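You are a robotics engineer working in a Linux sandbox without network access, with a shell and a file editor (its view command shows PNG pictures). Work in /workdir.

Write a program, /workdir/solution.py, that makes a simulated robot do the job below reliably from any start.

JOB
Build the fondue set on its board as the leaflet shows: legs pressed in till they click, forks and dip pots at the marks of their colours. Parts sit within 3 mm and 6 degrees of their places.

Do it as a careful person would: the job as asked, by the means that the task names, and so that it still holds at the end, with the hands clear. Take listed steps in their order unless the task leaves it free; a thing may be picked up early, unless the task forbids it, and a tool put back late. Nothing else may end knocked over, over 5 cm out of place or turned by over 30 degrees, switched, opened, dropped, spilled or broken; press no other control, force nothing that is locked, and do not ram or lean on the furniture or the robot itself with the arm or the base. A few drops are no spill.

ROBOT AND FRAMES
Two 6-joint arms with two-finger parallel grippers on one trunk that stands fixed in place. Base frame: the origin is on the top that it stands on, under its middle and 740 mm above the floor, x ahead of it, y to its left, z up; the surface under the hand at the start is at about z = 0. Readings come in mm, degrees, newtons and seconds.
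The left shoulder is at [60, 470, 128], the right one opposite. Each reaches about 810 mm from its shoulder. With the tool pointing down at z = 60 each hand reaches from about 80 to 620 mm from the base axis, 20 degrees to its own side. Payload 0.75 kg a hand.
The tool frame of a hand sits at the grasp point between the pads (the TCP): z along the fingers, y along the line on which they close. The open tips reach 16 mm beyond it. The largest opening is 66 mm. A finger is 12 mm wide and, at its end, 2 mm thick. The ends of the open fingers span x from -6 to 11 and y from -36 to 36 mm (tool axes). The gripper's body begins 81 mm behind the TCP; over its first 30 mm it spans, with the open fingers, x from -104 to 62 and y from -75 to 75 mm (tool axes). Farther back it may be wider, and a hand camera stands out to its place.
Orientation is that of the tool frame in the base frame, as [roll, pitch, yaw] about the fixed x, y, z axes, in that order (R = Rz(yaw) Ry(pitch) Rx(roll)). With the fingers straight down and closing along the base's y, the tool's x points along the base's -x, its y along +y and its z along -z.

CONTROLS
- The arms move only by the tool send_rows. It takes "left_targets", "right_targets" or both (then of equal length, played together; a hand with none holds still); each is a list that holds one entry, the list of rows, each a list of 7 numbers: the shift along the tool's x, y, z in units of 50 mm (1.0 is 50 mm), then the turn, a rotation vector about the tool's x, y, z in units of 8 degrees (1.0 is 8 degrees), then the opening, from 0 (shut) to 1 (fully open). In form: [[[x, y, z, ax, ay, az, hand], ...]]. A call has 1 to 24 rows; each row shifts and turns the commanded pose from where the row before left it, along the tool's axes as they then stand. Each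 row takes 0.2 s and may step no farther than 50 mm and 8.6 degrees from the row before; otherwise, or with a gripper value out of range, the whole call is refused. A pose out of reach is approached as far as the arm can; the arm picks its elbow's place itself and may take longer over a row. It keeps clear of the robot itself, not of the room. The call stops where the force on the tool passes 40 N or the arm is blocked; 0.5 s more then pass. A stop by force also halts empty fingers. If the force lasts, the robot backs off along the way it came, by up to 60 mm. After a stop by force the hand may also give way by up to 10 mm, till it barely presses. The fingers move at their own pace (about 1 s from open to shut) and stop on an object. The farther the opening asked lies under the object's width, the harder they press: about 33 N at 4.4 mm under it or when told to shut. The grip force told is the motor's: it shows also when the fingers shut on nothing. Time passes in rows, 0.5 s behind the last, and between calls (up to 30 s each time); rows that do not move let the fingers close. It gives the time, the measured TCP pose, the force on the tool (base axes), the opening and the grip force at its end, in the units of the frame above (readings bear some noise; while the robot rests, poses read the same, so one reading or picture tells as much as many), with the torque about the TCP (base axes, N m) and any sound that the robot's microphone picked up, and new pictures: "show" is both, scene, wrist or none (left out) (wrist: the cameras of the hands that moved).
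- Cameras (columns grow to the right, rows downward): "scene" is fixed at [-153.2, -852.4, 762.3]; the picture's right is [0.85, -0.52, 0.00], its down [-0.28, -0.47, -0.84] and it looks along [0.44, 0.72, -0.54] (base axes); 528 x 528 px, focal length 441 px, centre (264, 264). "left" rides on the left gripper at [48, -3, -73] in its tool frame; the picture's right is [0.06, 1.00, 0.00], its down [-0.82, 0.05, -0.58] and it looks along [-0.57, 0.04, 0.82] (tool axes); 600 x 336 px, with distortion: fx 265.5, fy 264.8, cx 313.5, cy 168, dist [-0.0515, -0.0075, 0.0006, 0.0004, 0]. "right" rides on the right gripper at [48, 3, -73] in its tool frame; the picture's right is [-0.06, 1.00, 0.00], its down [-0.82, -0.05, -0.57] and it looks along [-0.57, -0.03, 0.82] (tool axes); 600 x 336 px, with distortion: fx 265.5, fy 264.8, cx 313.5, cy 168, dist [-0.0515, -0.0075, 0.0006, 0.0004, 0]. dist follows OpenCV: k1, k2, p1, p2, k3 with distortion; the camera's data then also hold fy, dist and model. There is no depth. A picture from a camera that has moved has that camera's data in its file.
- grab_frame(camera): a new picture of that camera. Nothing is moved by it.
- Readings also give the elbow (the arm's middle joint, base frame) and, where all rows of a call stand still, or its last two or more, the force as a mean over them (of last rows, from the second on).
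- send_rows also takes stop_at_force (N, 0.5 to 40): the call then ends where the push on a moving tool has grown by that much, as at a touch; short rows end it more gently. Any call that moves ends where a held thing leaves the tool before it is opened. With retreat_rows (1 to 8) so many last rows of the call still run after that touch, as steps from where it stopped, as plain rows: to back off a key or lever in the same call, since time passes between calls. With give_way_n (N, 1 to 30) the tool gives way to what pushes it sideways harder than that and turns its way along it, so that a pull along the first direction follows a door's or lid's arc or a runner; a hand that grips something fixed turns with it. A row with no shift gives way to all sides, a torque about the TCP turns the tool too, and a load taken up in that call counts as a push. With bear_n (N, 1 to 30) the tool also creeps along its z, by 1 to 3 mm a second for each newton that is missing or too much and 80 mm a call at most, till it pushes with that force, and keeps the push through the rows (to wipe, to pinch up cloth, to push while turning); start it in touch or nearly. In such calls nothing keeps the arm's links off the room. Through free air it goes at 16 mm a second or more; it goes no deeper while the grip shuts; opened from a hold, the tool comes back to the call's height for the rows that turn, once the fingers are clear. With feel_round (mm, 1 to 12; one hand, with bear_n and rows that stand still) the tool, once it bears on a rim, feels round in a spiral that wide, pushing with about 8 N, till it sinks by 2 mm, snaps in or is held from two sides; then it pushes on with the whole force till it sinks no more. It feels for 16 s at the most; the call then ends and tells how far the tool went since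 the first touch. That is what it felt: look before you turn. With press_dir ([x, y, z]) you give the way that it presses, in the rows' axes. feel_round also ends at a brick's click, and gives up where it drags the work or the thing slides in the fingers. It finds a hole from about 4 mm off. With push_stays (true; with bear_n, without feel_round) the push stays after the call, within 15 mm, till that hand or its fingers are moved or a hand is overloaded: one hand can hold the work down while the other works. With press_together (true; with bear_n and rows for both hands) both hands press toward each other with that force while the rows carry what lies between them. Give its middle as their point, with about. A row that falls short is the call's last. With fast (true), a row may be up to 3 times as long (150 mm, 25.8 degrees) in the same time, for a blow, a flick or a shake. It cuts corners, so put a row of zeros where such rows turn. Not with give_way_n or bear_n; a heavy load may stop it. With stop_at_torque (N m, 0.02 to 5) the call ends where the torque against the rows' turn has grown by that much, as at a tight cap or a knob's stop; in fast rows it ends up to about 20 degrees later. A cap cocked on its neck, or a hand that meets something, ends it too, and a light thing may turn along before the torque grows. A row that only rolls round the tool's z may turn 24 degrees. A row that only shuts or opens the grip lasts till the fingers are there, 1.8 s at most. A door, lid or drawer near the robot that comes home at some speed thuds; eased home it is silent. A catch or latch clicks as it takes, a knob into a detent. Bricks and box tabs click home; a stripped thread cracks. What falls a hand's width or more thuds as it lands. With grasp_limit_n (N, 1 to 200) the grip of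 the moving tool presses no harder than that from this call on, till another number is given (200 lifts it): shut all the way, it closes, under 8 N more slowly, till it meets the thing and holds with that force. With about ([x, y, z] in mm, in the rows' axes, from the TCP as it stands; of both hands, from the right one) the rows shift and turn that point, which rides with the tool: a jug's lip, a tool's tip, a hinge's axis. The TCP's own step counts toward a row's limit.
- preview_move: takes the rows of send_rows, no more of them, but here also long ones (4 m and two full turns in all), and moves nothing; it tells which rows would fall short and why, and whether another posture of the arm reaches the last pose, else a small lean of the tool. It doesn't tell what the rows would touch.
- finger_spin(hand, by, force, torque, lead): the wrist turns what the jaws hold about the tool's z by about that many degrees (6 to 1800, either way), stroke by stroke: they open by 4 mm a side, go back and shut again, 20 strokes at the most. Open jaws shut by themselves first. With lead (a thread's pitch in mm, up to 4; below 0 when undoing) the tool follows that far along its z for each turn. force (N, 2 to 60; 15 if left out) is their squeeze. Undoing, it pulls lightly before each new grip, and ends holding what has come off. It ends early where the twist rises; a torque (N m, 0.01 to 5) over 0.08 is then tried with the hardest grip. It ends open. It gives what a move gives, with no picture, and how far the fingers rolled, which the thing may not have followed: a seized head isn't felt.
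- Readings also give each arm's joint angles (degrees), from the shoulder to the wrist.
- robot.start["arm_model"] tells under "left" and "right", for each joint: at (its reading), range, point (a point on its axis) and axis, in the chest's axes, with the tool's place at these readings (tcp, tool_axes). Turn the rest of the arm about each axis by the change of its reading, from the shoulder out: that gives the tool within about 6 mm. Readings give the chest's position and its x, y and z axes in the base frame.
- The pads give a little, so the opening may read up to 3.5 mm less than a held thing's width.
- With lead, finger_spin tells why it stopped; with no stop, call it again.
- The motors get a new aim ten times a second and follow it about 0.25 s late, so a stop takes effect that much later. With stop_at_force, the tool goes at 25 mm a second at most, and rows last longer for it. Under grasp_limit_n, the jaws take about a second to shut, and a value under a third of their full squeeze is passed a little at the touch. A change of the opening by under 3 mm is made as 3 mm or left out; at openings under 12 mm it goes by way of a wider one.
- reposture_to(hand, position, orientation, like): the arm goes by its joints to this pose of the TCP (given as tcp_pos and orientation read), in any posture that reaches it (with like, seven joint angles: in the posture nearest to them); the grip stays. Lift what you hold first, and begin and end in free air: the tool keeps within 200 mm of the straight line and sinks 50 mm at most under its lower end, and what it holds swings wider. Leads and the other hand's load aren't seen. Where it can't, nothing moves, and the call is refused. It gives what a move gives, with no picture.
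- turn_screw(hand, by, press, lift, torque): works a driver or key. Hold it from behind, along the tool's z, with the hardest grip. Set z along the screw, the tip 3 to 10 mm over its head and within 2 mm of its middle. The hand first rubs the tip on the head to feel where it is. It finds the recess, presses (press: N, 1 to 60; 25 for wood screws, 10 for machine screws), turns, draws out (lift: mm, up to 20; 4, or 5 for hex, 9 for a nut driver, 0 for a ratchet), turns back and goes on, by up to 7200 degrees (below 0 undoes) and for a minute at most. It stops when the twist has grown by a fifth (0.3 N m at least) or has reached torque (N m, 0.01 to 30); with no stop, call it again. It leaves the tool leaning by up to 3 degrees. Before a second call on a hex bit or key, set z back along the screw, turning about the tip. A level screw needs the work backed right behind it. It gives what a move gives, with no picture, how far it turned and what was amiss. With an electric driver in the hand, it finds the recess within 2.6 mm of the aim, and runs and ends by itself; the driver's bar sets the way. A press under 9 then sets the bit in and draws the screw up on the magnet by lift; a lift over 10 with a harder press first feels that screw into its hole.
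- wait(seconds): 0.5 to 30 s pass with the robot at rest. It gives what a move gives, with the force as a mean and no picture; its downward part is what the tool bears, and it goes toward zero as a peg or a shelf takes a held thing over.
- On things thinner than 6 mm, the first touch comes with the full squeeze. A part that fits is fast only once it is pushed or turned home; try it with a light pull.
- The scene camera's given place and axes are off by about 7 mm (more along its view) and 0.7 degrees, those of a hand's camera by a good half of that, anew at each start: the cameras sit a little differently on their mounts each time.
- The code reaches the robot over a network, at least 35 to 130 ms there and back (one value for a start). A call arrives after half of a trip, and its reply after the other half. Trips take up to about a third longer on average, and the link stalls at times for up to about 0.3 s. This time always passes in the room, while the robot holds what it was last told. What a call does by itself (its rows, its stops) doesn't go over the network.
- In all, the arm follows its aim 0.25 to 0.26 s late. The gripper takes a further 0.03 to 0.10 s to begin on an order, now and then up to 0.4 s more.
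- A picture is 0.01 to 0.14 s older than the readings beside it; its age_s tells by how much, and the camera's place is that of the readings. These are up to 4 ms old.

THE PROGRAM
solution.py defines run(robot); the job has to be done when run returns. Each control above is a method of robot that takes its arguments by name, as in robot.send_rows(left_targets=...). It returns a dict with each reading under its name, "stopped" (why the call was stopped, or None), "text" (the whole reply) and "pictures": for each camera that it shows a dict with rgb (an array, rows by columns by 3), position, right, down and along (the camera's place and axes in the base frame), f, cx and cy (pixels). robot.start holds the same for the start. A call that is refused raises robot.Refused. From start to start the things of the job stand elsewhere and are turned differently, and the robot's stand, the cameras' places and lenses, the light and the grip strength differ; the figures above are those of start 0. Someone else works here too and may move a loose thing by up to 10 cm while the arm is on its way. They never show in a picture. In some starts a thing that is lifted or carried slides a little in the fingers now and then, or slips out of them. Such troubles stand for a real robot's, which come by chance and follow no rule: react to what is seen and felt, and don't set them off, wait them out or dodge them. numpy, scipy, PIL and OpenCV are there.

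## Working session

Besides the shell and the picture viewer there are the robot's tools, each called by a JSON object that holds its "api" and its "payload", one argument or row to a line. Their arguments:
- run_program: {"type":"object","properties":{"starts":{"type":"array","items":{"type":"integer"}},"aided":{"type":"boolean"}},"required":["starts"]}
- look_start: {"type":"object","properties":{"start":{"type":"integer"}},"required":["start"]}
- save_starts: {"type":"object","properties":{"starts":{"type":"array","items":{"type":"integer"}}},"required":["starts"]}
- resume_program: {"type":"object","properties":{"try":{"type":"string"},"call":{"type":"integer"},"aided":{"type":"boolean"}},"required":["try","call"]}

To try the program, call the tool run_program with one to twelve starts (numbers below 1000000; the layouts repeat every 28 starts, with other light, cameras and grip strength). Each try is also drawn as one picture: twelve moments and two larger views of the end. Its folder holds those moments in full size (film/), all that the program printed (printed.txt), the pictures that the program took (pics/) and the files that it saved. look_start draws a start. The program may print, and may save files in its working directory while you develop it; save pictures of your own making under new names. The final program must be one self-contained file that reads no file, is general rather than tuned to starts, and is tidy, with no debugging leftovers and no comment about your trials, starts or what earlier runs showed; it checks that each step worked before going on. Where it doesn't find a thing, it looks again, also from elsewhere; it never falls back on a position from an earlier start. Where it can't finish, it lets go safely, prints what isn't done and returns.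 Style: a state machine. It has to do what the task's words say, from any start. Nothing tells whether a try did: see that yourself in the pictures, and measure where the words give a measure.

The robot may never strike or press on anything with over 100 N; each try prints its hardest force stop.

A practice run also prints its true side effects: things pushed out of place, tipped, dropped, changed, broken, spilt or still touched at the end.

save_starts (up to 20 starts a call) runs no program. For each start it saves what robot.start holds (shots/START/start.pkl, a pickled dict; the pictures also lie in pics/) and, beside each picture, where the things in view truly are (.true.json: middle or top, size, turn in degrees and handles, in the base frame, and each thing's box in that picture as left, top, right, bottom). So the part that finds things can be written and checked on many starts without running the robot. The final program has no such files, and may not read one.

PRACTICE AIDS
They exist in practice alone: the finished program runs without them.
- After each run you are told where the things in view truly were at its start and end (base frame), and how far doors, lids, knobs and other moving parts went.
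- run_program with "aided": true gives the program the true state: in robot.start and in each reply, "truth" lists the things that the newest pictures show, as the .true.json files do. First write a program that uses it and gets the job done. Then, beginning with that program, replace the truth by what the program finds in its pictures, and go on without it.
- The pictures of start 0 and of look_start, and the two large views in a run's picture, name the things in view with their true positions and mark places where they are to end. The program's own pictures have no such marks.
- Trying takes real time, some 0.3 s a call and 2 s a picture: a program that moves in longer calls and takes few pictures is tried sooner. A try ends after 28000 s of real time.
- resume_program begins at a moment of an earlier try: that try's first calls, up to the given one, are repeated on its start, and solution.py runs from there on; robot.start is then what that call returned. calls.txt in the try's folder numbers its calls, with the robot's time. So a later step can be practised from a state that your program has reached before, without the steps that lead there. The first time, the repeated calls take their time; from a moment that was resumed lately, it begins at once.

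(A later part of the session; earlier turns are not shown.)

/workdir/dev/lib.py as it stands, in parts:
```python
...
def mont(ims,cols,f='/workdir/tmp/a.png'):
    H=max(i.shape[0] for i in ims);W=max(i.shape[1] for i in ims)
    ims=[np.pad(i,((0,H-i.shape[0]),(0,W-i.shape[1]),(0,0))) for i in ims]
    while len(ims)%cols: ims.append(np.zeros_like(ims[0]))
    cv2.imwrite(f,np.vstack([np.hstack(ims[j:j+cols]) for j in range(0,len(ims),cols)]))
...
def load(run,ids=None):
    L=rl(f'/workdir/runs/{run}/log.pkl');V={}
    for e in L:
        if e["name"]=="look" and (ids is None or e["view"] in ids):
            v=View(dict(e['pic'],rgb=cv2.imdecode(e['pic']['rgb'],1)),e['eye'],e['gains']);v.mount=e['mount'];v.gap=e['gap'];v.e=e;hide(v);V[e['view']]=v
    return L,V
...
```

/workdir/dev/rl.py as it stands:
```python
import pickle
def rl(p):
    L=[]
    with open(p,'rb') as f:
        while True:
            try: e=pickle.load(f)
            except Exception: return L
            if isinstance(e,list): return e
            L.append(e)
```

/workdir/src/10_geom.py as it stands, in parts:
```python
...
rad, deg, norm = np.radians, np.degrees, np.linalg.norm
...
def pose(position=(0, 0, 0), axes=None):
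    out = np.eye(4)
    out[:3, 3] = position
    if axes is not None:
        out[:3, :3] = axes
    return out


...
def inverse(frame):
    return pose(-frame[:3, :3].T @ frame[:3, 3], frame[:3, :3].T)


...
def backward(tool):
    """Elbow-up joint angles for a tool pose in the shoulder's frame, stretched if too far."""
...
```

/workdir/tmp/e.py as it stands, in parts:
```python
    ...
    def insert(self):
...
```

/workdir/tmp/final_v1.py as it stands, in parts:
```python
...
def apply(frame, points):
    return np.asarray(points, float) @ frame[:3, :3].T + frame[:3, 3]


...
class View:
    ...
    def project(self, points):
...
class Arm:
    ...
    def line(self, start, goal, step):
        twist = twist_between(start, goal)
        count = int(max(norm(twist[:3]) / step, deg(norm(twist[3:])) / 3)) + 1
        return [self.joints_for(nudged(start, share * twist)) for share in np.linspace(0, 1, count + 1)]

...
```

{"api": "run_program", "payload": {
  "starts": [200,201,202],
  "aided": true
}}

```text
start 200: the program ran to its end; ended at 1201 s after 741 calls; force stops 0; side effects: none; picture: runs/031_start200/film.png
truly, at the start (base frame, mm): red fondue fork middle [287.0, 319.0, 106.0], turned -90.0 degrees; yellow fondue fork middle [337.0, 359.0, 106.0], turned -90.0 degrees; green fondue fork middle [337.0, 319.0, 106.0], turned -90.0 degrees; blue fondue fork middle [237.0, 359.0, 106.0], turned -90.0 degrees; white fondue fork middle [237.0, 319.0, 106.0], turned -90.0 degrees; purple fondue fork middle [287.0, 359.0, 106.0], turned -90.0 degrees; trivet ring middle [245.0, 152.0, 21.0], turned -98.0 degrees; spirit burner middle [473.0, 336.0, 18.0], turned 93.0 degrees; fondue pot middle [285.0, -584.0, 32.0], turned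 -2.0 degrees; fondue pot lid middle [551.0, -611.0, 20.0], turned -72.0 degrees; green dip pot middle [418.0, -464.0, 19.0], turned -110.0 degrees; yellow dip pot middle [149.0, -268.0, 19.0], turned 111.0 degrees; blue dip pot middle [314.0, -406.0, 19.0], turned -66.0 degrees; burner stand leg middle [226.0, 275.0, 53.0], turned -90.0 degrees; burner stand leg middle [286.0, 275.0, 53.0], turned -90.0 degrees; burner stand leg middle [346.0, 274.0, 53.0], turned -90.0 degrees
truly, at the end (base frame, mm): red fondue fork middle [270.0, 24.0, 109.0], turned -105.0 degrees; yellow fondue fork middle [320.0, 24.0, 109.0], turned -120.0 degrees; green fondue fork middle [371.0, 25.0, 109.0], turned 121.0 degrees; blue fondue fork middle [270.0, -15.0, 109.0], turned -120.0 degrees; white fondue fork middle [321.0, -15.0, 109.0], turned 165.0 degrees; purple fondue fork middle [369.0, -16.0, 109.0], turned -60.0 degrees; trivet ring middle [320.0, -150.0, 96.0], turned -90.0 degrees; spirit burner middle [319.0, -149.0, 29.0], turned 16.0 degrees; fondue pot middle [348.0, -148.0, 124.0], turned -88.0 degrees; fondue pot lid middle [320.0, -149.0, 168.0], turned -12.0 degrees; green dip pot middle [252.0, -306.0, 30.0], turned -125.0 degrees; yellow dip pot middle [320.0, -304.0, 30.0], turned 68.0 degrees; blue dip pot middle [389.0, -305.0, 30.0], turned -75.0 degrees; burner stand leg middle [287.0, -207.0, 56.0], turned 89.0 degrees; burner stand leg middle [386.0, -150.0, 56.0], turned 134.0 degrees; fork drying rack middle [287.0, 320.0, 64.0], turned -90.0 degrees
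Trouble with the blue dip pot: not where it was.

start 201: the program ran to its end; ended at 1262 s after 747 calls; force stops 0; side effects: none; picture: runs/031_start201/film.png
truly, at the start (base frame, mm): red fondue fork middle [234.0, 650.0, 106.0], turned -68.0 degrees; yellow fondue fork middle [265.0, 706.0, 106.0], turned -68.0 degrees; green fondue fork middle [281.0, 669.0, 106.0], turned -68.0 degrees; blue fondue fork middle [173.0, 668.0, 106.0], turned -68.0 degrees; white fondue fork middle [188.0, 631.0, 106.0], turned -68.0 degrees; purple fondue fork middle [219.0, 687.0, 106.0], turned -68.0 degrees; trivet ring middle [307.0, 455.0, 21.0], turned -87.0 degrees; spirit burner middle [531.0, 680.0, 18.0], turned -144.0 degrees; brass snuffer middle [539.0, 347.0, 12.0], turned 3.0 degrees; fondue pot middle [177.0, -278.0, 32.0], turned 169.0 degrees; fondue pot lid middle [544.0, -296.0, 20.0], turned -177.0 degrees; green dip pot middle [479.0, -91.0, 19.0], turned -84.0 degrees; yellow dip pot middle [349.0, -115.0, 19.0], turned -82.0 degrees; blue dip pot middle [365.0, -196.0, 19.0], turned 109.0 degrees; burner stand leg middle [196.0, 586.0, 53.0], turned -68.0 degrees; burner stand leg middle [251.0, 609.0, 53.0], turned -68.0 degrees
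truly, at the end (base frame, mm): red fondue fork middle [271.0, 324.0, 109.0], turned 180.0 degrees; yellow fondue fork middle [320.0, 325.0, 109.0], turned -180.0 degrees; green fondue fork middle [371.0, 325.0, 109.0], turned 120.0 degrees; blue fondue fork middle [271.0, 284.0, 109.0], turned -150.0 degrees; white fondue fork middle [321.0, 284.0, 109.0], turned 135.0 degrees; purple fondue fork middle [369.0, 284.0, 109.0], turned 121.0 degrees; trivet ring middle [320.0, 149.0, 96.0], turned 150.0 degrees; spirit burner middle [321.0, 151.0, 29.0], turned 143.0 degrees; fondue pot middle [348.0, 149.0, 124.0], turned -91.0 degrees; fondue pot lid middle [320.0, 149.0, 168.0], turned 166.0 degrees; green dip pot middle [252.0, -4.0, 30.0], turned -127.0 degrees; yellow dip pot middle [320.0, -4.0, 30.0], turned -79.0 degrees; blue dip pot middle [387.0, -5.0, 30.0], turned 128.0 degrees; burner stand leg middle [287.0, 93.0, 56.0], turned 119.0 degrees; fork drying rack middle [233.0, 651.0, 64.0], turned -68.0 degrees; ring rest middle [306.0, 455.0, 9.0], turned -87.0 degrees
Trouble with the lid: not where it was.

start 202: the program ran to its end; ended at 1270 s after 775 calls; force stops 0; side effects: none; picture: runs/031_start202/film.png
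truly, at the start (base frame, mm): red fondue fork middle [272.0, 365.0, 106.0], turned -59.0 degrees; yellow fondue fork middle [294.0, 425.0, 106.0], turned -59.0 degrees; green fondue fork middle [315.0, 390.0, 106.0], turned -59.0 degrees; blue fondue fork middle [208.0, 374.0, 106.0], turned -59.0 degrees; white fondue fork middle [229.0, 339.0, 106.0], turned -59.0 degrees; purple fondue fork middle [251.0, 399.0, 106.0], turned -59.0 degrees; trivet ring middle [264.0, 157.0, 21.0], turned -85.0 degrees; spirit burner middle [471.0, 393.0, 18.0], turned -40.0 degrees; brass snuffer middle [425.0, 197.0, 12.0], turned 130.0 degrees; fondue pot middle [201.0, -599.0, 32.0], turned 80.0 degrees; fondue pot lid middle [580.0, -528.0, 20.0], turned -122.0 degrees; green dip pot middle [419.0, -461.0, 19.0], turned -115.0 degrees; yellow dip pot middle [42.0, -280.0, 19.0], turned -97.0 degrees; blue dip pot middle [261.0, -463.0, 19.0], turned 179.0 degrees; burner stand leg middle [242.0, 296.0, 53.0], turned -59.0 degrees; burner stand leg middle [294.0, 327.0, 53.0], turned -59.0 degrees
truly, at the end (base frame, mm): red fondue fork middle [271.0, 24.0, 109.0], turned -105.0 degrees; yellow fondue fork middle [321.0, 25.0, 109.0], turned -120.0 degrees; green fondue fork middle [371.0, 25.0, 109.0], turned 119.0 degrees; blue fondue fork middle [271.0, -16.0, 109.0], turned -90.0 degrees; white fondue fork middle [321.0, -15.0, 109.0], turned 165.0 degrees; purple fondue fork middle [371.0, -16.0, 109.0], turned -70.0 degrees; trivet ring middle [320.0, -150.0, 96.0], turned -90.0 degrees; spirit burner middle [321.0, -150.0, 29.0], turned -114.0 degrees; fondue pot middle [349.0, -149.0, 124.0], turned -88.0 degrees; fondue pot lid middle [321.0, -150.0, 168.0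], turned -30.0 degrees; green dip pot middle [253.0, -305.0, 30.0], turned -128.0 degrees; yellow dip pot middle [321.0, -306.0, 30.0], turned -162.0 degrees; blue dip pot middle [388.0, -305.0, 30.0], turned -148.0 degrees; burner stand leg middle [287.0, -207.0, 56.0], turned 122.0 degrees; burner stand leg middle [386.0, -150.0, 56.0], turned 136.0 degrees; fork drying rack middle [268.0, 370.0, 64.0], turned -59.0 degrees
Trouble with the snuffer: not seated.
Stopped in LIFT: stopped in row 7 (right hand): the held thing left the tool; the commanded pose is now the measured one
Trouble with the lid: stopped.
```

```bash
cd /workdir && ls runs/030_start200/pics | sed -n '100,106p'; cat runs/030_start200/pics/$(ls runs/030_start200/pics | grep json | sed -n 100p) | head -c 900; echo; for s in 200 201 202; do echo == $s; grep -n "reposture" runs/030_start$s/calls.txt | cut -d: -f2 | awk '{printf "%s(%d) ",$1,$2}'; echo; done; grep "plan part" runs/031_start202/trace.txt | grep "leg" | cut -c1-150
```

```text
142_right.png
145_right.json
145_right.png
147_right.json
147_right.png
150_right.json
150_right.png
{"position": [232.8, 89.3, 262.6], "right": [0.9553, 0.2956, -0.0094], "down": [0.0949, -0.2765, 0.9564], "along": [0.2801, -0.9145, -0.2921], "f": 265.5, "cx": 313.5, "cy": 168.0, "fy": 264.8, "dist": [-0.0515, -0.0075, 0.0006, 0.0004, 0], "model": "radial", "age_s": 0.127}
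== 200
1(0) 3(6) 64(148) 69(158) 96(204) 125(253) 152(295) 178(337) 209(391) 225(417) 253(465) 275(497) 296(529) 321(572) 346(609) 366(637) 374(651) 402(696) 433(746) 455(777) 476(804) 498(832) 520(864) 548(906) 592(969) 628(1020) 670(1082) 700(1124) 
== 201
1(0) 3(4) 66(151) 92(191) 120(237) 145(280) 162(305) 193(357) 211(383) 236(424) 255(453) 281(501) 322(567) 381(657) 406(701) 441(756) 482(814) 524(870) 556(918) 589(972) 645(1055) 686(1117) 722(1175) 759(1240) 
== 202
1(1) 3(7) 65(148) 70(158) 98(202) 124(244) 158(295) 182(333) 198(364) 203(369) 210(378) 213(380) 231(409) 260(456) 280(488) 309(540) 342(585) 361(614) 390(665) 409(694) 440(741) 471(793) 494(827) 517(856) 537(884) 560(916) 599(971) 627(1016) 682(1101) 708(1146) 734(1184) 
196 345 l plan part=leg 1 cost=6.78 style=(1, 36) angle=345 steps=15 goal=[66.   0.  12.5] final=True
225 397 r plan part=leg 1 cost=0.00 style=(1, 10) angle=330 steps=0 goal=[66.   0.  12.5] final=True
247 434 l plan part=leg 2 cost=8.92 style=(1, 36) angle=345 steps=15 goal=[  0. 135. 119.] final=False
279 489 r plan part=leg 2 cost=0.00 style=(1, 10) angle=120 steps=14 goal=[-33.   -57.16  12.5 ] final=True
303 527 r plan part=leg 2 cost=0.00 style=(1, 10) angle=330 steps=0 goal=[-33.   -57.16  12.5 ] final=True
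320 550 l plan part=leg 3 cost=9.79 style=(1, 36) angle=345 steps=19 goal=[-33.    57.16  12.5 ] final=True
345 592 r plan part=leg 3 cost=0.00 style=(1, 10) angle=345 steps=0 goal=[-33.    57.16  12.5 ] final=True
```

```bash
cd /workdir && export OMP_NUM_THREADS=1 OPENBLAS_NUM_THREADS=1 && cat dev/lib.py | head -30; cat > tmp/q202.py <<'EOF'
import sys;sys.path.insert(0,'/workdir/dev')
from lib import *
L=rl('runs/031_start202/log.pkl')
for e in L:
    if 196<=e['call']<=224:
        if e['name']=='state': print(e['call'],e['state'])
        if e['name']=='follow': print('   ',e['call'],deg(e['q']).round(1),deg(e['at']-e['q']).round(1),e['tool'][:3,3].round(0))
# the largest joint misses in free air, over all dev runs
out=[]
for r in sorted(glob.glob('runs/02[47]_*')+glob.glob('runs/031_*')):
    L=rl(r+'/log.pkl');pt=st=None
    for e in L:
        if e['name']=='state': pt,st=e['part'],e['state']
        if e['name']=='follow' and e['free']:
            d=deg(e['at']-e['q'])
            if abs(d).max()>2: out.append((abs(d).max(),r[5:],e['call'],pt,st,d.round(1),deg(e['q']).round(0)))
for o in sorted(out,key=lambda o:-o[0])[:14]: print(*o[1:])
print(len(out))
EOF
python3 tmp/q202.py
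```

```text
import glob,pickle,sys,os
from rl import rl
for f in sorted(glob.glob('/workdir/src/*.py')):
    if os.environ.get('UPTO') and os.path.basename(f)[:2]>os.environ['UPTO']: continue
    exec(compile(open(f).read(),f,'exec'),globals())
np.set_printoptions(precision=2,suppress=True,linewidth=200)
PIC=dict(f=265.5,fy=264.8,cx=313.5,cy=168.,dist=np.array([-0.0515,-0.0075,0.0006,0.0004,0]))
def v6():
    V=pickle.load(open('/workdir/tmp/v6.pkl','rb'));out={};g=np.ones(3)
    for i,e in V.items():
        v=View(dict(PIC,rgb=e['rgb']),pose(e['t']-[0,0,1.5],e['R'].T),g);g=v.gains;v.mount=pose(e['mp'],e['mR'].T);v.gap=e['gap'];v.fit=e['fit'];out[i]=v
    return out
def mont(ims,cols,f='/workdir/tmp/a.png'):
    H=max(i.shape[0] for i in ims);W=max(i.shape[1] for i in ims)
    ims=[np.pad(i,((0,H-i.shape[0]),(0,W-i.shape[1]),(0,0))) for i in ims]
    while len(ims)%cols: ims.append(np.zeros_like(ims[0]))
    cv2.imwrite(f,np.vstack([np.hstack(ims[j:j+cols]) for j in range(0,len(ims),cols)]))
def draw(v,items,sc=2,box=None,label='',mask=None):
    """items: [(edges,frame)]; box: half size in px around the first item"""
    im=np.clip(v.rgb,0,255).astype(np.uint8)[...,::-1].copy()
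    if mask is not None: im[mask>0]=im[mask>0]*.6+np.array([60,0,60])
    im=cv2.resize(im,None,fx=sc,fy=sc,interpolation=cv2.INTER_CUBIC);c=None
    for edges,fr in items:
        P=[e.trace(apply(inverse(fr),v.eye[:3,3]))[0] for e in edges] if not isinstance(edges,np.ndarray) else [edges]
        U=(v.project(apply(fr,np.vstack(P)))+.5)*sc-.5
        if c is None: c=(U.min(0)+U.max(0))/2
        for u in U: cv2.circle(im,tuple(int(round(x)) for x in u),1,(0,255,0),-1)
    if box: im=cv2.getRectSubPix(im,(int(2*box*sc),int(2*box*sc)),(float(np.clip(c[0],0,599*sc)),float(np.clip(c[1],0,335*sc))))
    im=im[::-1,::-1].copy();cv2.putText(im,str(label),(4,14),0,.45,(0,255,255),1);return im
def hide(v):
196 CHOOSE
196 PLAN
196 APPROACH
    197 [ -9.9 -22.7  98.7  -3.8 102.7   3.8] [-0.1  0.1  0.1  0.4 -0.1 -0.2] [ -29. -369.  299.]
    201 [ -37.9   14.6   97.9   18.1   95.2 -146.3] [ 0.2  0.8 -0.   0.2  0.2  0.1] [ 36. 474. 125.]
201 GRASP
    203 [ -36.8   15.2  101.8   18.2   91.5 -146.6] [-0.1 -0.3  0.4  0.3  0.2 -0.2] [ 32. 486. 104.]
    205 [ -35.    15.2  107.7   19.1   85.5 -147.3] [-0.2 -0.3  0.5  0.2 -0.1 -0.3] [ 27. 506.  77.]
    206 [ -35.2   15.1  108.    19.3   85.5 -147.7] [-0.  -0.2  0.2  0.1 -0.1  0.1] [ 26. 506.  77.]
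209 LIFT
    210 [ -35.1   12.3  105.2   19.4   91.2 -145.2] [-0.1 -0.4  0.4  0.  -0.1 -0.3] [ 26. 506. 110.]
211 CARRY
    213 [-62.5  55.5  31.    0.7  56.8  -2.7] [-0.  -0.8  0.2 -0.4 -0.1 -0.2] [ 66.   2. 104.]
214 ALIGN
    215 [-62.5  54.9  34.4   0.1  53.7  -2.7] [ 0.  -0.5 -0.   0.2 -0.1 -0.2] [64.  1. 93.]
    217 [-62.5  54.6  33.6   0.7  54.3  -3. ] [-0.  -0.3  0.8 -0.3 -0.6  0.1] [ 66.   1. 101.]
    219 [-62.4  54.2  35.1   0.2  53.3  -2.8] [-0.   0.1 -0.7  0.2  0.5 -0.1] [65.  2. 96.]
220 LOWER
    221 [-62.4  54.6  37.4   0.3  50.5  -2.7] [-0.1 -0.1  0.4  0.2 -0.3 -0.4] [66.  2. 81.]
222 RELEASE
    224 [-62.4  42.3  52.2   0.7  47.7  -3.2] [-0.2  0.4 -0.6 -0.1  0.5 -0.3] [ 51.  31. 125.]
224 VERIFY
027_start81 331 trivet ring SEARCH [10.9 -0.4  1.9 -1.5  1.3 11.9] [116. -54. 138. -16. 115. 125.]
024_start74 88 burner CARRY [ 0.   2.6 -0.9 -0.1  0.5 -0.2] [-63.  47.  42.   0.  85.  -4.]
027_start88 242 leg 1 ALIGN [-0.2 -1.3  2.5  0.  -1.5 -0.5] [-64.  55.  33.   4.  52.  -5.]
027_start88 616 purple fork CARRY [ 0.1 -2.4  0.4 -0.1 -0.6  0.1] [-58.  29.  45.   1.  77.   1.]
031_start202 468 lid CARRY [-0.1  2.4 -0.4 -0.2  0.1  0.1] [ 52.   5.  83.  -1.  85. -21.]
027_start105 511 lid APPROACH [ 0.3  2.3 -0.2  0.2  0.  -0.3] [-12.  44.  43.   1.  87.   4.]
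6
```

```bash
cd /workdir && export OMP_NUM_THREADS=1 OPENBLAS_NUM_THREADS=1 && cat > tmp/qpics.py <<'EOF'
"""qpics.py RUN a b: joint angles and tool place from the pictures of a run without a log"""
import sys,json;sys.path.insert(0,'/workdir/dev')
from lib import *
r,a,b=sys.argv[1],int(sys.argv[2]),int(sys.argv[3])
T={int(l.split()[0]):l.split()[1] for l in open(f'runs/{r}/calls.txt')}
for f in sorted(glob.glob(f'runs/{r}/pics/*.json')):
    n,side=os.path.basename(f)[:-5].split('_')[:2];n=int(n)
    if not a<=n<=b or side not in('left','right'): continue
    p=json.load(open(f));s=1 if side=='left' else -1
    eye=pose(np.subtract(p['position'],(60,470*s,128)),Rotation.from_matrix(np.column_stack([p[k] for k in('right','down','along')])).as_matrix())
    m=pose((48,-3*s,-73),Rotation.from_matrix(np.array([[.06*s,1,0],[-.82,.05*s,-.575],[-.57,.035*s,.82]]).T).as_matrix())
    t=eye@inverse(m);print(n,T.get(n),side,deg(backward(t)).round(0),(t[:3,3]+(60,470*s,128)).round(1),'lean',round(deg(np.arccos(-t[2,2]))))
EOF
python3 tmp/qpics.py 030_start202 182 262; sed -n '190,215p' runs/030_start202/calls.txt | tr '\n' ';'
```

```text
183 334.8 left [-66.  27.  64.  -0.  82. -21.] [267.2   1.3 160.1] lean 6
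186 342.3 left [-66.  27.  55.  -0.  92. -21.] [264.8   5.8 215.3] lean 7
193 350.6 right [68. 32. 47. -3. 95. -5.] [264.9  12.6 212.8] lean 7
195 352.9 right [68. 31. 53. -3. 91. -5.] [266.8  11.7 191. ] lean 7
198 364.7 right [68. 31. 58. -3. 84. -5.] [268.9  14.9 158.8] lean 7
200 366.8 right [68. 31. 58. -3. 84. -5.] [269.   14.9 157.4] lean 7
202 368.9 right [68. 31. 53. -3. 90. -5.] [268.   13.1 186.6] lean 7
205 371.8 right [ 52.  11. 101.  -1.  62. -22.] [ 319.8 -142.9   99. ] lean 6
207 374.2 right [ 52.  13. 101.  -2.  61. -21.] [ 321.3 -142.    85.9] lean 6
209 377.1 right [ 52.  15. 102.  -1.  58. -22.] [ 320.3 -140.5   69.7] lean 6
212 380.1 right [ 52.  10.  98.  -1.  67. -22.] [ 318.9 -144.9  124. ] lean 6
219 393.2 left [ -38.   15.   98.   18.   95. -146.] [351.1 322.3 120.7] lean 33
221 395.7 left [ -37.   15.  102.   19.   91. -147.] [346.1 334.   99. ] lean 34
224 400.9 left [ -35.   15.  108.   20.   86. -148.] [340.2 354.1  72.2] lean 34
226 403.4 left [ -35.   15.  108.   20.   86. -148.] [340.2 354.6  72.2] lean 34
228 405.5 left [ -35.   12.  106.   20.   91. -146.] [340.8 355.1 102.7] lean 35
233 411.4 left [-62.  61.  18.  -1.  67.  -2.] [ 381.6 -149.3  112.7] lean 34
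235 413.2 left [-62.  59.  18.  -1.  69.  -2.] [ 379.9 -144.9  136.8] lean 35
238 417.2 left [-62.  60.  19.  -1.  67.  -2.] [ 380.4 -145.2  110.6] lean 33
240 419.4 left [-62.  55.  27.  -0.  64.  -2.] [ 378.2 -139.   122.3] lean 33
242 425.3 left [-62.  62.  15.   0.  71.  -2.] [ 380.2 -142.3  118.4] lean 32
246 432.6 left [-62.  60.  20.  -0.  66.  -2.] [ 382.2 -147.6  110. ] lean 34
249 438.1 left [-62.  60.  17.  -0.  70.  -2.] [ 378.9 -143.   123.6] lean 33
251 440.9 left [-62.  57.  22.  -0.  68.  -2.] [ 377.4 -140.6  130.2] lean 33
254 443.7 left [ -34.    7.  106.   18.   90. -143.] [340.3 355.4 123.8] lean 29
256 447.8 left [ -34.    8.  107.   18.   88. -144.] [341.  356.7 112.1] lean 29
259 455.4 left [ -34.    9.  107.   18.   88. -144.] [341.1 356.2 110.2] lean 29
261 457.8 left [ -34.    9.  107.   18.   88. -144.] [340.6 356.5 109.3] lean 30
190 348.8 s send_rows;191 348.9 s grab_frame;192 350.5 s send_rows;193 350.6 s grab_frame;194 352.8 s send_rows;195 352.9 s grab_frame;196 358.7 s send_rows;197 363.9 s send_rows;198 364.7 s reposture_to;199 364.8 s grab_frame;200 366.8 s send_rows;201 366.9 s grab_frame;202 368.9 s send_rows;203 369.7 s reposture_to;204 369.8 s grab_frame;205 371.8 s send_rows;206 371.8 s grab_frame;207 374.2 s send_rows;208 374.3 s grab_frame;209 377.1 s send_rows;210 378.0 s reposture_to;211 378.0 s grab_frame;212 380.1 s send_rows;213 380.9 s reposture_to;214 381.0 s grab_frame;215 382.8 s send_rows;
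```

```bash
cd /workdir && export OMP_NUM_THREADS=1 OPENBLAS_NUM_THREADS=1 && sed -n '346,375p' runs/030_start200/calls.txt | sed 's/ s / /; s/send_rows/S/; s/grab_frame/G/' | tr '\n' ';'; echo; python3 tmp/qpics.py 030_start200 346 374; echo; for r in runs/027_* runs/031_* runs/024_*; do grep " push \|===== PRESS\|snap" $r/trace.txt | awk -v r=${r:5} '/PRESS/{if(n)print r,n,last; n=0} / push /{n++; match($0,/f=\[[^]]*\]/); split(substr($0,RSTART+3,RLENGTH-4),f," "); m=sqrt(f[1]^2+f[2]^2+f[3]^2); prev=cur; cur=int(m); last=prev"/"cur} END{print r,n,last}'; done | awk '{a[$1]=a[$1]"  "$2":"$3} END{for(k in a) print k,a[k]}' | sort
```

```text
346 609.5 reposture_to;347 610.9 S;348 612.8 S;349 612.9 G;350 614.7 S;351 614.8 G;352 616.8 S;353 619.2 S;354 621.5 S;355 623.3 S;356 624.6 S;357 626.0 S;358 627.4 S;359 628.7 S;360 630.1 S;361 631.5 S;362 632.8 S;363 634.3 S;364 635.6 S;365 636.2 S;366 637.0 reposture_to;367 638.4 S;368 641.0 S;369 643.5 S;370 645.3 S;371 645.4 G;372 650.4 S;373 650.5 G;374 651.5 reposture_to;375 653.1 S;
347 610.9 left [ -66.    4.  121.   20.   78. -149.] [225.2 263.2  76.4] lean 29
349 612.9 left [ -66.    1.  118.   20.   84. -146.] [224.7 262.1 111. ] lean 29
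352 616.8 left [-66.  14.  79.  -4.  56.  11.] [266.3 -21.  219.3] lean 31
354 621.5 left [-66.  14.  81.  -3.  53.  11.] [265.8 -21.5 208.4] lean 32
356 624.6 left [-66.  14.  81.  -4.  53.  11.] [265.6 -22.5 209.5] lean 32
358 627.4 left [-66.  14.  84.  -4.  50.  11.] [264.5 -23.  191.6] lean 32
361 631.5 left [-66.   8.  83.  -4.  57.  11.] [256.9   3.1 239.5] lean 32
367 638.4 right [ 65.  22.  57.   1.  90. -25.] [271.5 -17.7 242.6] lean 10
369 643.5 right [ 65.  22.  61.   1.  86. -25.] [270.  -13.4 220.6] lean 10
373 650.5 right [ 65.  23.  66.   1.  80. -26.] [271.3  -9.4 189.1] lean 10

024_start71   10:31/35  7:20/23  4:16/15  6:21/17
024_start72   3:12/18  7:17/21  6:17/21
024_start73   7:19/21  5:16/16  7:22/20
024_start74   4:11/17  6:16/19  7:19/27
024_start75   8:22/24  6:20/25  3:15/11
024_start76   4:10/15  5:13/19  7:18/22
024_start77   6:21/21  4:14/17  5:20/21
024_start78   5:13/15  5:21/17  3:14/13
027_start105   7:18/24  6:18/21  7:24/26
027_start79   7:21/23  7:19/31  5:19/21
027_start80   5:14/18  5:20/19  5:16/20
027_start81   5:13/15  5:17/18  5:12/19
027_start82   4:14/13  5:21/19  6:17/19
027_start83   5:15/17  4:14/17  8:22/26
027_start86   4:11/14  4:12/16  7:19/26
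027_start88   6:23/20  6:19/19  6:17/21
031_start200   4:12/12  7:18/21  6:18/21
031_start201   5:13/21  6:17/22  7:18/23
031_start202   7:21/23  5:14/14  7:18/20
```

```bash
cd /workdir && export OMP_NUM_THREADS=1 OPENBLAS_NUM_THREADS=1 && sed -n '722,760p' runs/030_start201/calls.txt | sed 's/ s / /; s/send_rows/S/; s/grab_frame/G/' | tr '\n' ';'; echo; ls runs/030_start201/pics | tail -1; grep -c grab runs/030_start201/calls.txt; grep -c -v reposture runs/030_start201/calls.txt; python3 tmp/qpics.py 030_start201 715 900 | cut -d' ' -f1,3- | head -40
```

```text
722 1175.7 reposture_to;723 1180.5 S;724 1180.7 G;725 1182.6 S;726 1182.7 G;727 1185.0 S;728 1187.4 S;729 1189.9 S;730 1192.3 S;731 1192.4 G;732 1194.1 S;733 1194.2 G;734 1198.7 S;735 1198.9 G;736 1204.4 S;737 1205.5 S;738 1205.6 G;739 1207.9 S;740 1208.1 G;741 1210.6 S;742 1210.7 G;743 1213.4 S;744 1213.5 G;745 1216.0 S;746 1216.1 G;747 1218.7 S;748 1218.8 G;749 1221.3 S;750 1221.5 G;751 1225.1 S;752 1226.8 S;753 1229.4 S;754 1233.3 S;755 1234.9 S;756 1235.1 G;757 1239.4 S;758 1239.5 G;759 1240.8 reposture_to;760 1242.4 S;
853_right.png
325
773
715 left [-42. -17. 100.   4.  91.   3.] [280.2 286.6 274.2] lean 7
718 left [-43. -17.  99.   3.  92.   3.] [274.5 281.9 274.8] lean 7
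720 left [-43. -18. 100.   4.  92.   3.] [278.2 286.4 274.9] lean 7
722 left [-43. -17.  99.   4.  92.   3.] [276.7 283.6 275.1] lean 7
724 left [-43. -18. 104.   4.  88.   3.] [277.  285.5 255.7] lean 7
726 left [-42. -17. 116.   3.  75.   3.] [278.  285.9 188.5] lean 7
728 left [-43. -18. 116.   3.  75.   3.] [274.4 283.  188.8] lean 7
730 left [-43. -17. 116.   3.  76.   4.] [278.  285.9 189.6] lean 7
732 left [-43. -17. 116.   3.  75.   3.] [275.5 283.5 188.7] lean 7
734 left [-43. -17. 116.   3.  76.   3.] [277.5 285.2 189.6] lean 7
736 left [-43. -17. 120.   3.  70.   3.] [275.5 283.7 164. ] lean 7
739 left [-44. -19. 113.   3.  81.   3.] [269.3 287.3 214.9] lean 7
743 left [ 36. -14. 107.   9.  84. -76.] [279.7 667.1 216.6] lean 9
745 left [ 37. -14. 112.   9.  80. -76.] [275.5 668.8 195.1] lean 9
747 left [ 37. -12. 117.   9.  73. -76.] [274.5 671.3 161.2] lean 9
749 left [ 37. -12. 117.   9.  73. -76.] [274.4 671.2 161. ] lean 9
751 left [ 37. -14.  94.   9.  97. -74.] [273.6 668.5 284.1] lean 9
755 left [-26.  -4.  84.   0.  95.  35.] [376.  319.4 284.4] lean 5
757 left [-25.  -5.  87.   0.  93.  35.] [377.  324.5 272.6] lean 5
759 left [-26.  -5.  88.   0.  92.  35.] [374.  321.1 271.5] lean 5
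761 left [-25.  -5.  87.   1.  93.  35.] [375.8 326.7 273.3] lean 5
763 left [-26.  -5.  88.   1.  92.  35.] [374.  320.2 269.8] lean 5
765 left [-25.  -5.  88.   1.  92.  35.] [376.2 324.5 269.2] lean 5
767 left [-26.  -5.  92.   1.  89.  35.] [373.8 322.  252.5] lean 5
769 left [-25.  -5. 104.   0.  76.  36.] [375.  323.8 185.3] lean 5
771 left [-25.  -5. 104.   0.  75.  36.] [375.5 323.4 185.9] lean 6
773 left [-25.  -5. 109.   0.  70.  36.] [374.2 323.  161.2] lean 6
776 left [-25.  -7. 102.   1.  80.  37.] [370.2 328.8 210.9] lean 6
779 left [ 49. -13. 107.   2.  81.  27.] [257.3 704.3 216.1] lean 6
781 left [ 49. -13. 111.   1.  76.  27.] [257.5 704.  194. ] lean 6
786 left [ 48. -12. 116.   1.  70.  27.] [261.4 703.8 161.4] lean 6
788 left [ 48. -12. 116.   2.  70.  27.] [261.1 703.8 160.8] lean 6
790 left [ 50. -12.  93.   0.  94.  28.] [258.3 706.8 280.6] lean 4
794 left [-28. -11.  91.  -2.  98.  62.] [324.4 321.3 286.9] lean 3
796 left [-28. -12.  95.  -1.  95.  62.] [326.1 326.2 272. ] lean 2
798 left [-28. -12.  94.  -1.  95.  63.] [324.2 321.4 273.1] lean 3
800 left [-28. -12.  95.  -1.  95.  62.] [325.1 325.4 271.8] lean 3
802 left [-28. -12.  94.  -1.  95.  62.] [323.8 321.9 272.4] lean 3
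804 left [-28. -11.  94.  -1.  95.  62.] [325.9 324.6 272.4] lean 2
806 left [-28. -12.  99.  -1.  91.  62.] [325.  322.3 251.3] lean 3
```

```bash
cd /workdir && export OMP_NUM_THREADS=1 OPENBLAS_NUM_THREADS=1; python3 tmp/qpics.py 030_start201 806 853 | cut -d' ' -f1,3- | head -24; ls -la solution.py tmp/final_v1.py
```

```text
806 left [-28. -12.  99.  -1.  91.  62.] [325.  322.3 251.3] lean 3
812 left [-30. -17.  77.   4. 119.   2.] [266.2 365.5 384.4] lean 3
814 left [-99. -39. 112.  35. 108. -88.] [146.5 322.8 319.6] lean 33
819 left [ 46. -26. 117.   2.  83.  24.] [226.2 649.  218.2] lean 6
821 left [ 46. -25. 121.   2.  78.  25.] [225.4 649.6 195.4] lean 6
823 left [ 45. -24. 127.   2.  71.  24.] [228.9 648.8 160. ] lean 6
825 left [ 45. -24. 127.   2.  71.  24.] [228.9 648.8 159.2] lean 6
827 left [ 45. -24. 104.   1.  95.  23.] [229.7 646.  282.4] lean 6
829 left [-34. -20. 100.  -1.  97.  57.] [275.5 323.  285.6] lean 4
831 left [-34. -21. 103.  -1.  94.  57.] [275.5 322.8 270.6] lean 4
834 left [-34. -20. 103.  -1.  94.  57.] [275.3 322.9 270.7] lean 3
836 left [-34. -21. 107.  -1.  90.  57.] [275.1 322.6 250.5] lean 4
838 left [-33. -20. 119.  -1.  78.  58.] [276.  324.7 185.7] lean 4
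840 left [-34. -20. 119.  -1.  78.  58.] [274.8 322.8 185.6] lean 4
842 left [-34. -19. 123.  -1.  73.  58.] [275.1 323.1 161. ] lean 3
845 left [-33. -21. 115.  -0.  84.  58.] [274.2 329.2 213.4] lean 3
848 left [-34. -15.  89.   4. 105.  -3.] [292.5 330.3 315.9] lean 4
850 left [-52.   8.  58.   4. 113.  -7.] [298.  179.5 339.5] lean 3
853 right [61. 29. 56.  0. 94. -0.] [300.5 -30.2 190. ] lean 2
-rw-r--r-- 1 agent agent 97433 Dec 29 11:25 solution.py
-rw-r--r-- 1 agent agent 88643 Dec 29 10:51 tmp/final_v1.py
```

```bash
cd /workdir && export OMP_NUM_THREADS=1 OPENBLAS_NUM_THREADS=1 && python3 - <<'EOF'
import cv2,numpy as np
ims=[]
for n in (788,790,794,800,804,806):
    im=cv2.imread(f'runs/030_start201/pics/{n}_left.png')[::-1,::-1][40:240,190:390]
    im=cv2.resize(im,None,fx=2,fy=2,interpolation=cv2.INTER_CUBIC);cv2.putText(im,str(n),(4,16),0,.6,(0,255,255),2);ims.append(im)
cv2.imwrite('tmp/a.png',np.vstack([np.hstack(ims[:3]),np.hstack(ims[3:])]))
EOF
```

```text
(no output)
```

View /workdir/tmp/a.png

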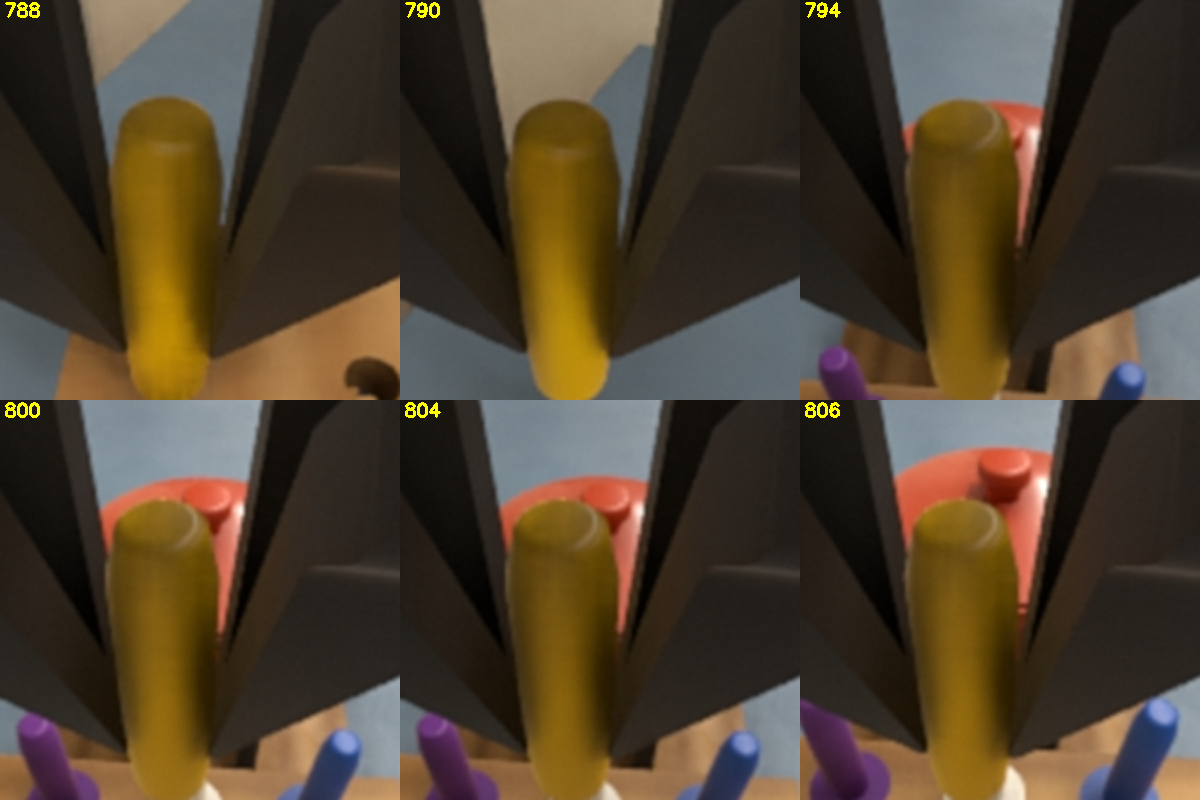

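```bash
cd /workdir && cat > solution.py <<'EOF'
def run(robot):
    s = robot.start
    print({k: s[k] for k in s if k.startswith('left_') and k[5:] in ('tcp_pos', 'orientation', 'force', 'finger_gap', 'grasp_force')}, s.get('stopped'))
    r = robot.grab_frame(camera='left')
    print([t for t in r.get('truth', []) if 'yellow fondue' in t['name']])
    r = robot.grab_frame(camera='scene')
    print([t for t in r.get('truth', []) if 'yellow fondue' in t['name']])
EOF
```

```text
(no output)
```

{"api": "resume_program", "payload": {
  "try": "030_start201",
  "call": 751,
  "aided": true
}}

```text
start 201: the program ran to its end; ended at 1225 s after 2 calls; force stops 0; side effects: fondue fork1 is still touched; fondue fork1 does not stay where it was left; picture: runs/032_start201/film.png
truly, at the start (base frame, mm): red fondue fork middle [234.0, 650.0, 106.0], turned -68.0 degrees; yellow fondue fork middle [265.0, 706.0, 106.0], turned -68.0 degrees; green fondue fork middle [281.0, 669.0, 106.0], turned -68.0 degrees; blue fondue fork middle [173.0, 668.0, 106.0], turned -68.0 degrees; white fondue fork middle [188.0, 631.0, 106.0], turned -68.0 degrees; purple fondue fork middle [219.0, 687.0, 106.0], turned -68.0 degrees; trivet ring middle [307.0, 455.0, 21.0], turned -87.0 degrees; spirit burner middle [531.0, 680.0, 18.0], turned -144.0 degrees; brass snuffer middle [539.0, 347.0, 12.0], turned 3.0 degrees; fondue pot middle [177.0, -278.0, 32.0], turned 169.0 degrees; fondue pot lid middle [544.0, -296.0, 20.0], turned -177.0 degrees; green dip pot middle [479.0, -91.0, 19.0], turned -84.0 degrees; yellow dip pot middle [349.0, -115.0, 19.0], turned -82.0 degrees; blue dip pot middle [365.0, -196.0, 19.0], turned 109.0 degrees; burner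 stand leg middle [196.0, 586.0, 53.0], turned -68.0 degrees; burner stand leg middle [251.0, 609.0, 53.0], turned -68.0 degrees
truly, at the end (base frame, mm): red fondue fork middle [231.0, 647.0, 106.0], turned -67.0 degrees; yellow fondue fork middle [321.0, 324.0, 183.0], turned 180.0 degrees; green fondue fork middle [371.0, 325.0, 109.0], turned 120.0 degrees; blue fondue fork middle [270.0, 284.0, 109.0], turned -149.0 degrees; white fondue fork middle [320.0, 285.0, 109.0], turned 134.0 degrees; purple fondue fork middle [370.0, 285.0, 109.0], turned 120.0 degrees; trivet ring middle [320.0, 149.0, 96.0], turned 150.0 degrees; spirit burner middle [320.0, 149.0, 29.0], turned 145.0 degrees; fondue pot middle [347.0, 149.0, 124.0], turned -90.0 degrees; fondue pot lid middle [320.0, 148.0, 168.0], turned -104.0 degrees; green dip pot middle [253.0, -4.0, 30.0], turned -131.0 degrees; yellow dip pot middle [320.0, -6.0, 30.0], turned -81.0 degrees; blue dip pot middle [389.0, -5.0, 30.0], turned 128.0 degrees; burner stand leg middle [287.0, 93.0, 56.0], turned 115.0 degrees; fondue board middle [320.0, 150.0, 66.0], turned -90.0 degrees; ring rest middle [307.0, 455.0, 9.0], turned -87.0 degrees
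{'left_tcp_pos': [324.2, 324.9, 192.1], 'left_orientation': [177.4, 2.7, 88.9], 'left_force': [-0.6, 0.5, 19.9], 'left_finger_gap': 6.4, 'left_grasp_force': 25.2} None
[{'name': 'yellow fondue fork', 'centre': [321.0, 324.0, 183.0], 'size': [15.0, 15.0, 160.0], 'yaw': 180.0, 'tilt': 3, 'foot_top_z': [102.0, 263.0]}]
[{'name': 'yellow fondue fork', 'centre': [321.0, 324.0, 183.0], 'size': [15.0, 15.0, 160.0], 'yaw': 180.0, 'tilt': 3, 'foot_top_z': [102.0, 263.0]}]
```

```bash
cd /workdir && export OMP_NUM_THREADS=1 OPENBLAS_NUM_THREADS=1 && cp tmp/final_v1.py solution.py; ls runs/032_start201/pics | tail -4; grep sighted runs/025_start77/trace.txt | cut -c1-60; python3 - <<'EOF'
import sys,glob;sys.path.insert(0,'/workdir/dev')
from lib import *
L=rl('runs/025_start77/log.pkl');e=[e for e in L if e['name']=='sighted'][0];_,V=load('025_start77',[e['view']]);v=V[e['view']];v.eye=e['eye']
fr=e['fit']['frame'];u=v.project(apply(fr,[[0,0,25]]))[0]
im=np.clip(v.rgb,0,255).astype(np.uint8)[...,::-1];a=cv2.resize(cv2.getRectSubPix(im,(70,90),tuple(map(float,u))),None,fx=6,fy=6,interpolation=cv2.INTER_CUBIC)
for z in (0,14,28,42):
    p=(v.project(apply(fr,[[0,0,z]]))[0]-u+(34.5,44.5))*6;cv2.line(a,(int(p[0])+50,int(p[1])),(int(p[0])+80,int(p[1])),(0,255,0),1)
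a=a[::-1,::-1]
b=cv2.imread(sorted(glob.glob('runs/032_start201/pics/*_left.png'))[-1])[::-1,::-1];b=cv2.resize(b,None,fx=1.5,fy=1.5)
mont([a,b],2)
EOF
```

```text
809_left.json
809_left.png
810_scene.json
810_scene.png
662 1068 r sighted view=1 fit=[[ 46.89 141.88 150.21] r[ 3.1
```

View /workdir/tmp/a.png

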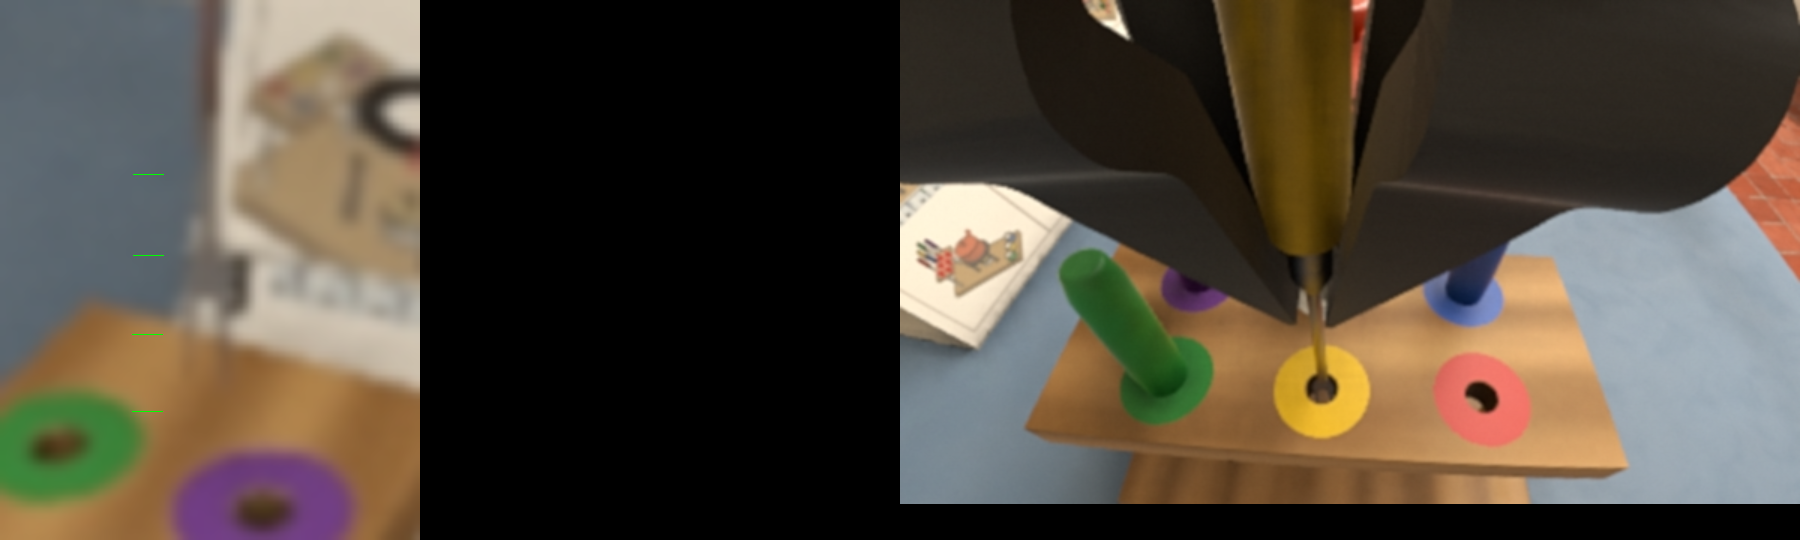

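```bash
cd /workdir && export OMP_NUM_THREADS=1 OPENBLAS_NUM_THREADS=1 && cat > tmp/q3.py <<'EOF'
import sys;sys.path.insert(0,'/workdir/dev')
from lib import *
for r in sorted(glob.glob('runs/02[1247]_*/log.pkl')+glob.glob('runs/031_*/log.pkl'),key=lambda r:int(r.split('start')[1].split('/')[0])%28):
    try: L=rl(r)
    except Exception: continue
    pt=st=None;m={}
    for e in L:
        if e['name']=='state': pt,st=e['part'],e['state']
        if e['name']=='follow' and st in('GRASP','LIFT','CARRY','ALIGN','LOWER'):
            k=(pt,'pick' if st in('GRASP','LIFT') else 'put');m[k]=min(m.get(k,99),deg(e['q'][2]))
    n=int(r.split('start')[1].split('/')[0]);o=[f"{k[0]}/{k[1]} {v:.0f}" for k,v in m.items() if v<38]
    if o: print(n%28,r[5:8],n,'; '.join(o))
EOF
python3 tmp/q3.py; cat tmp/pa.sh; cat tmp/plan_all.py
```

```text
4 027 88 leg 1/put 31; white fork/put 36
4 031 200 leg 1/put 28; white fork/put 37
6 022 62 leg 1/put 31; white fork/put 37
6 021 62 leg 1/put 32; leg 3/put 37
6 031 202 leg 1/put 31; leg 3/put 37; white fork/put 37
7 022 63 leg 1/put 30; leg 3/put 36; white fork/put 35
9 022 65 snuffer/put 38
16 024 72 snuffer/put 37
18 024 74 snuffer/pick 29
20 024 76 burner/put 36
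21 024 77 purple fork/pick 30; purple fork/put 33
26 027 82 green dip pot/pick 36
27 027 83 snuffer/put 34
(timeout 560 python3 tmp/plan_all.py $(seq 0 2 27) > tmp/pa0.txt 2>&1 &  timeout 560 python3 tmp/plan_all.py $(seq 1 2 27) > tmp/pa1.txt 2>&1; wait); cat tmp/pa0.txt tmp/pa1.txt | sort -n | python3 -c "
import sys,re
for l in sys.stdin:
    h,*r=l.strip().split(' s ',1)
    if not r: print(l);continue
    b=[x for x in r[0].split(' | ') if re.search(r'$1',x)]
    if b: print(h.split()[0],*b,sep=' | ')"
import sys;sys.path.insert(0,'dev')
import lib
from lib import *
import json,time,types
Bd=pickle.load(open('tmp/boards.pkl','rb'))
def world(s):
    st=pickle.load(open(f'shots/{s}/start.pkl','rb'));T={}
    for c in ('scene','left','right'):
        for t in json.load(open(f'shots/{s}/pics/000_{c}.true.json'))['things']: T[t['name']]=t
    W=inverse(upright(*Bd[s][0]));arms=[Arm(types.SimpleNamespace(start=st),x) for x in ('left','right')]
    for a in arms: a.base=W@a.shoulder;a.q=overlook(a,0,250)
    P=parts_in_order();fix=BOARD+carried(ROBOT,W)+carried(LEAFLET,upright(290,60,0,0))
    fk=[(n,t) for n,t in T.items() if 'fork' in n];n,t=fk[0];yaw=rad(t['yaw']+90)
    rack=W@upright(*t['centre'][:2],0,yaw)@upright(*-np.array(RACK_FORKS[n.split()[0]]));fix+=carried(RACK,rack)
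    for p in P:
        c=p.name.split()[0]
        if c=='leg': p.frame=rack@upright(*RACK_LEGS[int(p.name[-1])-1],9)
        elif 'fork' in p.name: p.frame=rack@upright(*RACK_FORKS[c],26)
        else:
            m=[t for n,t in T.items() if n.endswith(p.name) and (p.name!='pot' or n=='fondue pot') or p.name=='snuffer' and 'snuff' in n]
            if not m: continue
            t=m[0];p.frame=W@upright(*t['centre'][:2],t['foot_top_z'][0],rad(t['yaw']+90))
            if p.name=='pot': p.frame=p.frame@upright(-29,0)
            if 'ring' in p.name: fix+=carried(RING_STAND,shifted(p.frame,-18*EZ))
    return arms,P,fix
if __name__=='__main__':
  log=[];lib.trace=lambda n,a,**k:log.append((n,a.side,k))
  for s in map(int,sys.argv[1:]):
    arms,P,fix=world(s);o=[];t0=time.time()
    for p in P:
        if p.frame is None: o.append(p.name[:6]+'?');continue
        txt=''
        for leg in range(3):
            so=fix+[x for q in P if q is not p for x in q.solids];t=plan_transfer(arms,p,so);k=[l for l in log if l[0]=='plan'][-1][2]
            if t is None: txt+='XXX';break
            txt+=f"{t.arm.side[0].upper()}{k['style'][1]}:{k['cost']:.0f}"+('' if t.final else f"@{k['goal'].astype(int).tolist()}".replace(' ',''))
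            a=t.arm;load=apply(inverse(t.grasp),np.vstack([x.surface() for x in p.kind.solids]));up=(p.kind.sink+HOVER)*EZ
            for goal,g,so2,ld,nxt in ((backed_off(p.frame@t.grasp),p.kind.opening,so+p.solids,None,shifted(p.frame@t.grasp,up)),(shifted(t.goal@t.grasp,up),p.kind.width,so,load,backed_off(t.goal@t.grasp))):
                c=plan_path(a,a.joints_for(goal),g,so2,ld);sh=log[-1][2]['short']
                if c is None: txt+='(NOPATH)'
                elif sh>0: txt+=f'(s{sh:.0f})'
                a.q=a.joints_for(nxt)
            p.frame=t.goal
            if t.final: break
        p.frame=p.seat;o.append(p.name[:2]+p.name[-1]+' '+txt)
    print(s,Bd[s][0].round(),round(time.time()-t0),'s',' | '.join(o),flush=True)
```

```bash
cd /workdir && export OMP_NUM_THREADS=1 OPENBLAS_NUM_THREADS=1 && time bash tmp/pa.sh 'X|NOP' && cat tmp/pa0.txt tmp/pa1.txt | sort -n > tmp/pa_before.txt; wc -l tmp/pa_before.txt
```

```text
28 tmp/pa_before.txt
real	2m2.847s
user	3m51.463s
sys	0m4.550s
```

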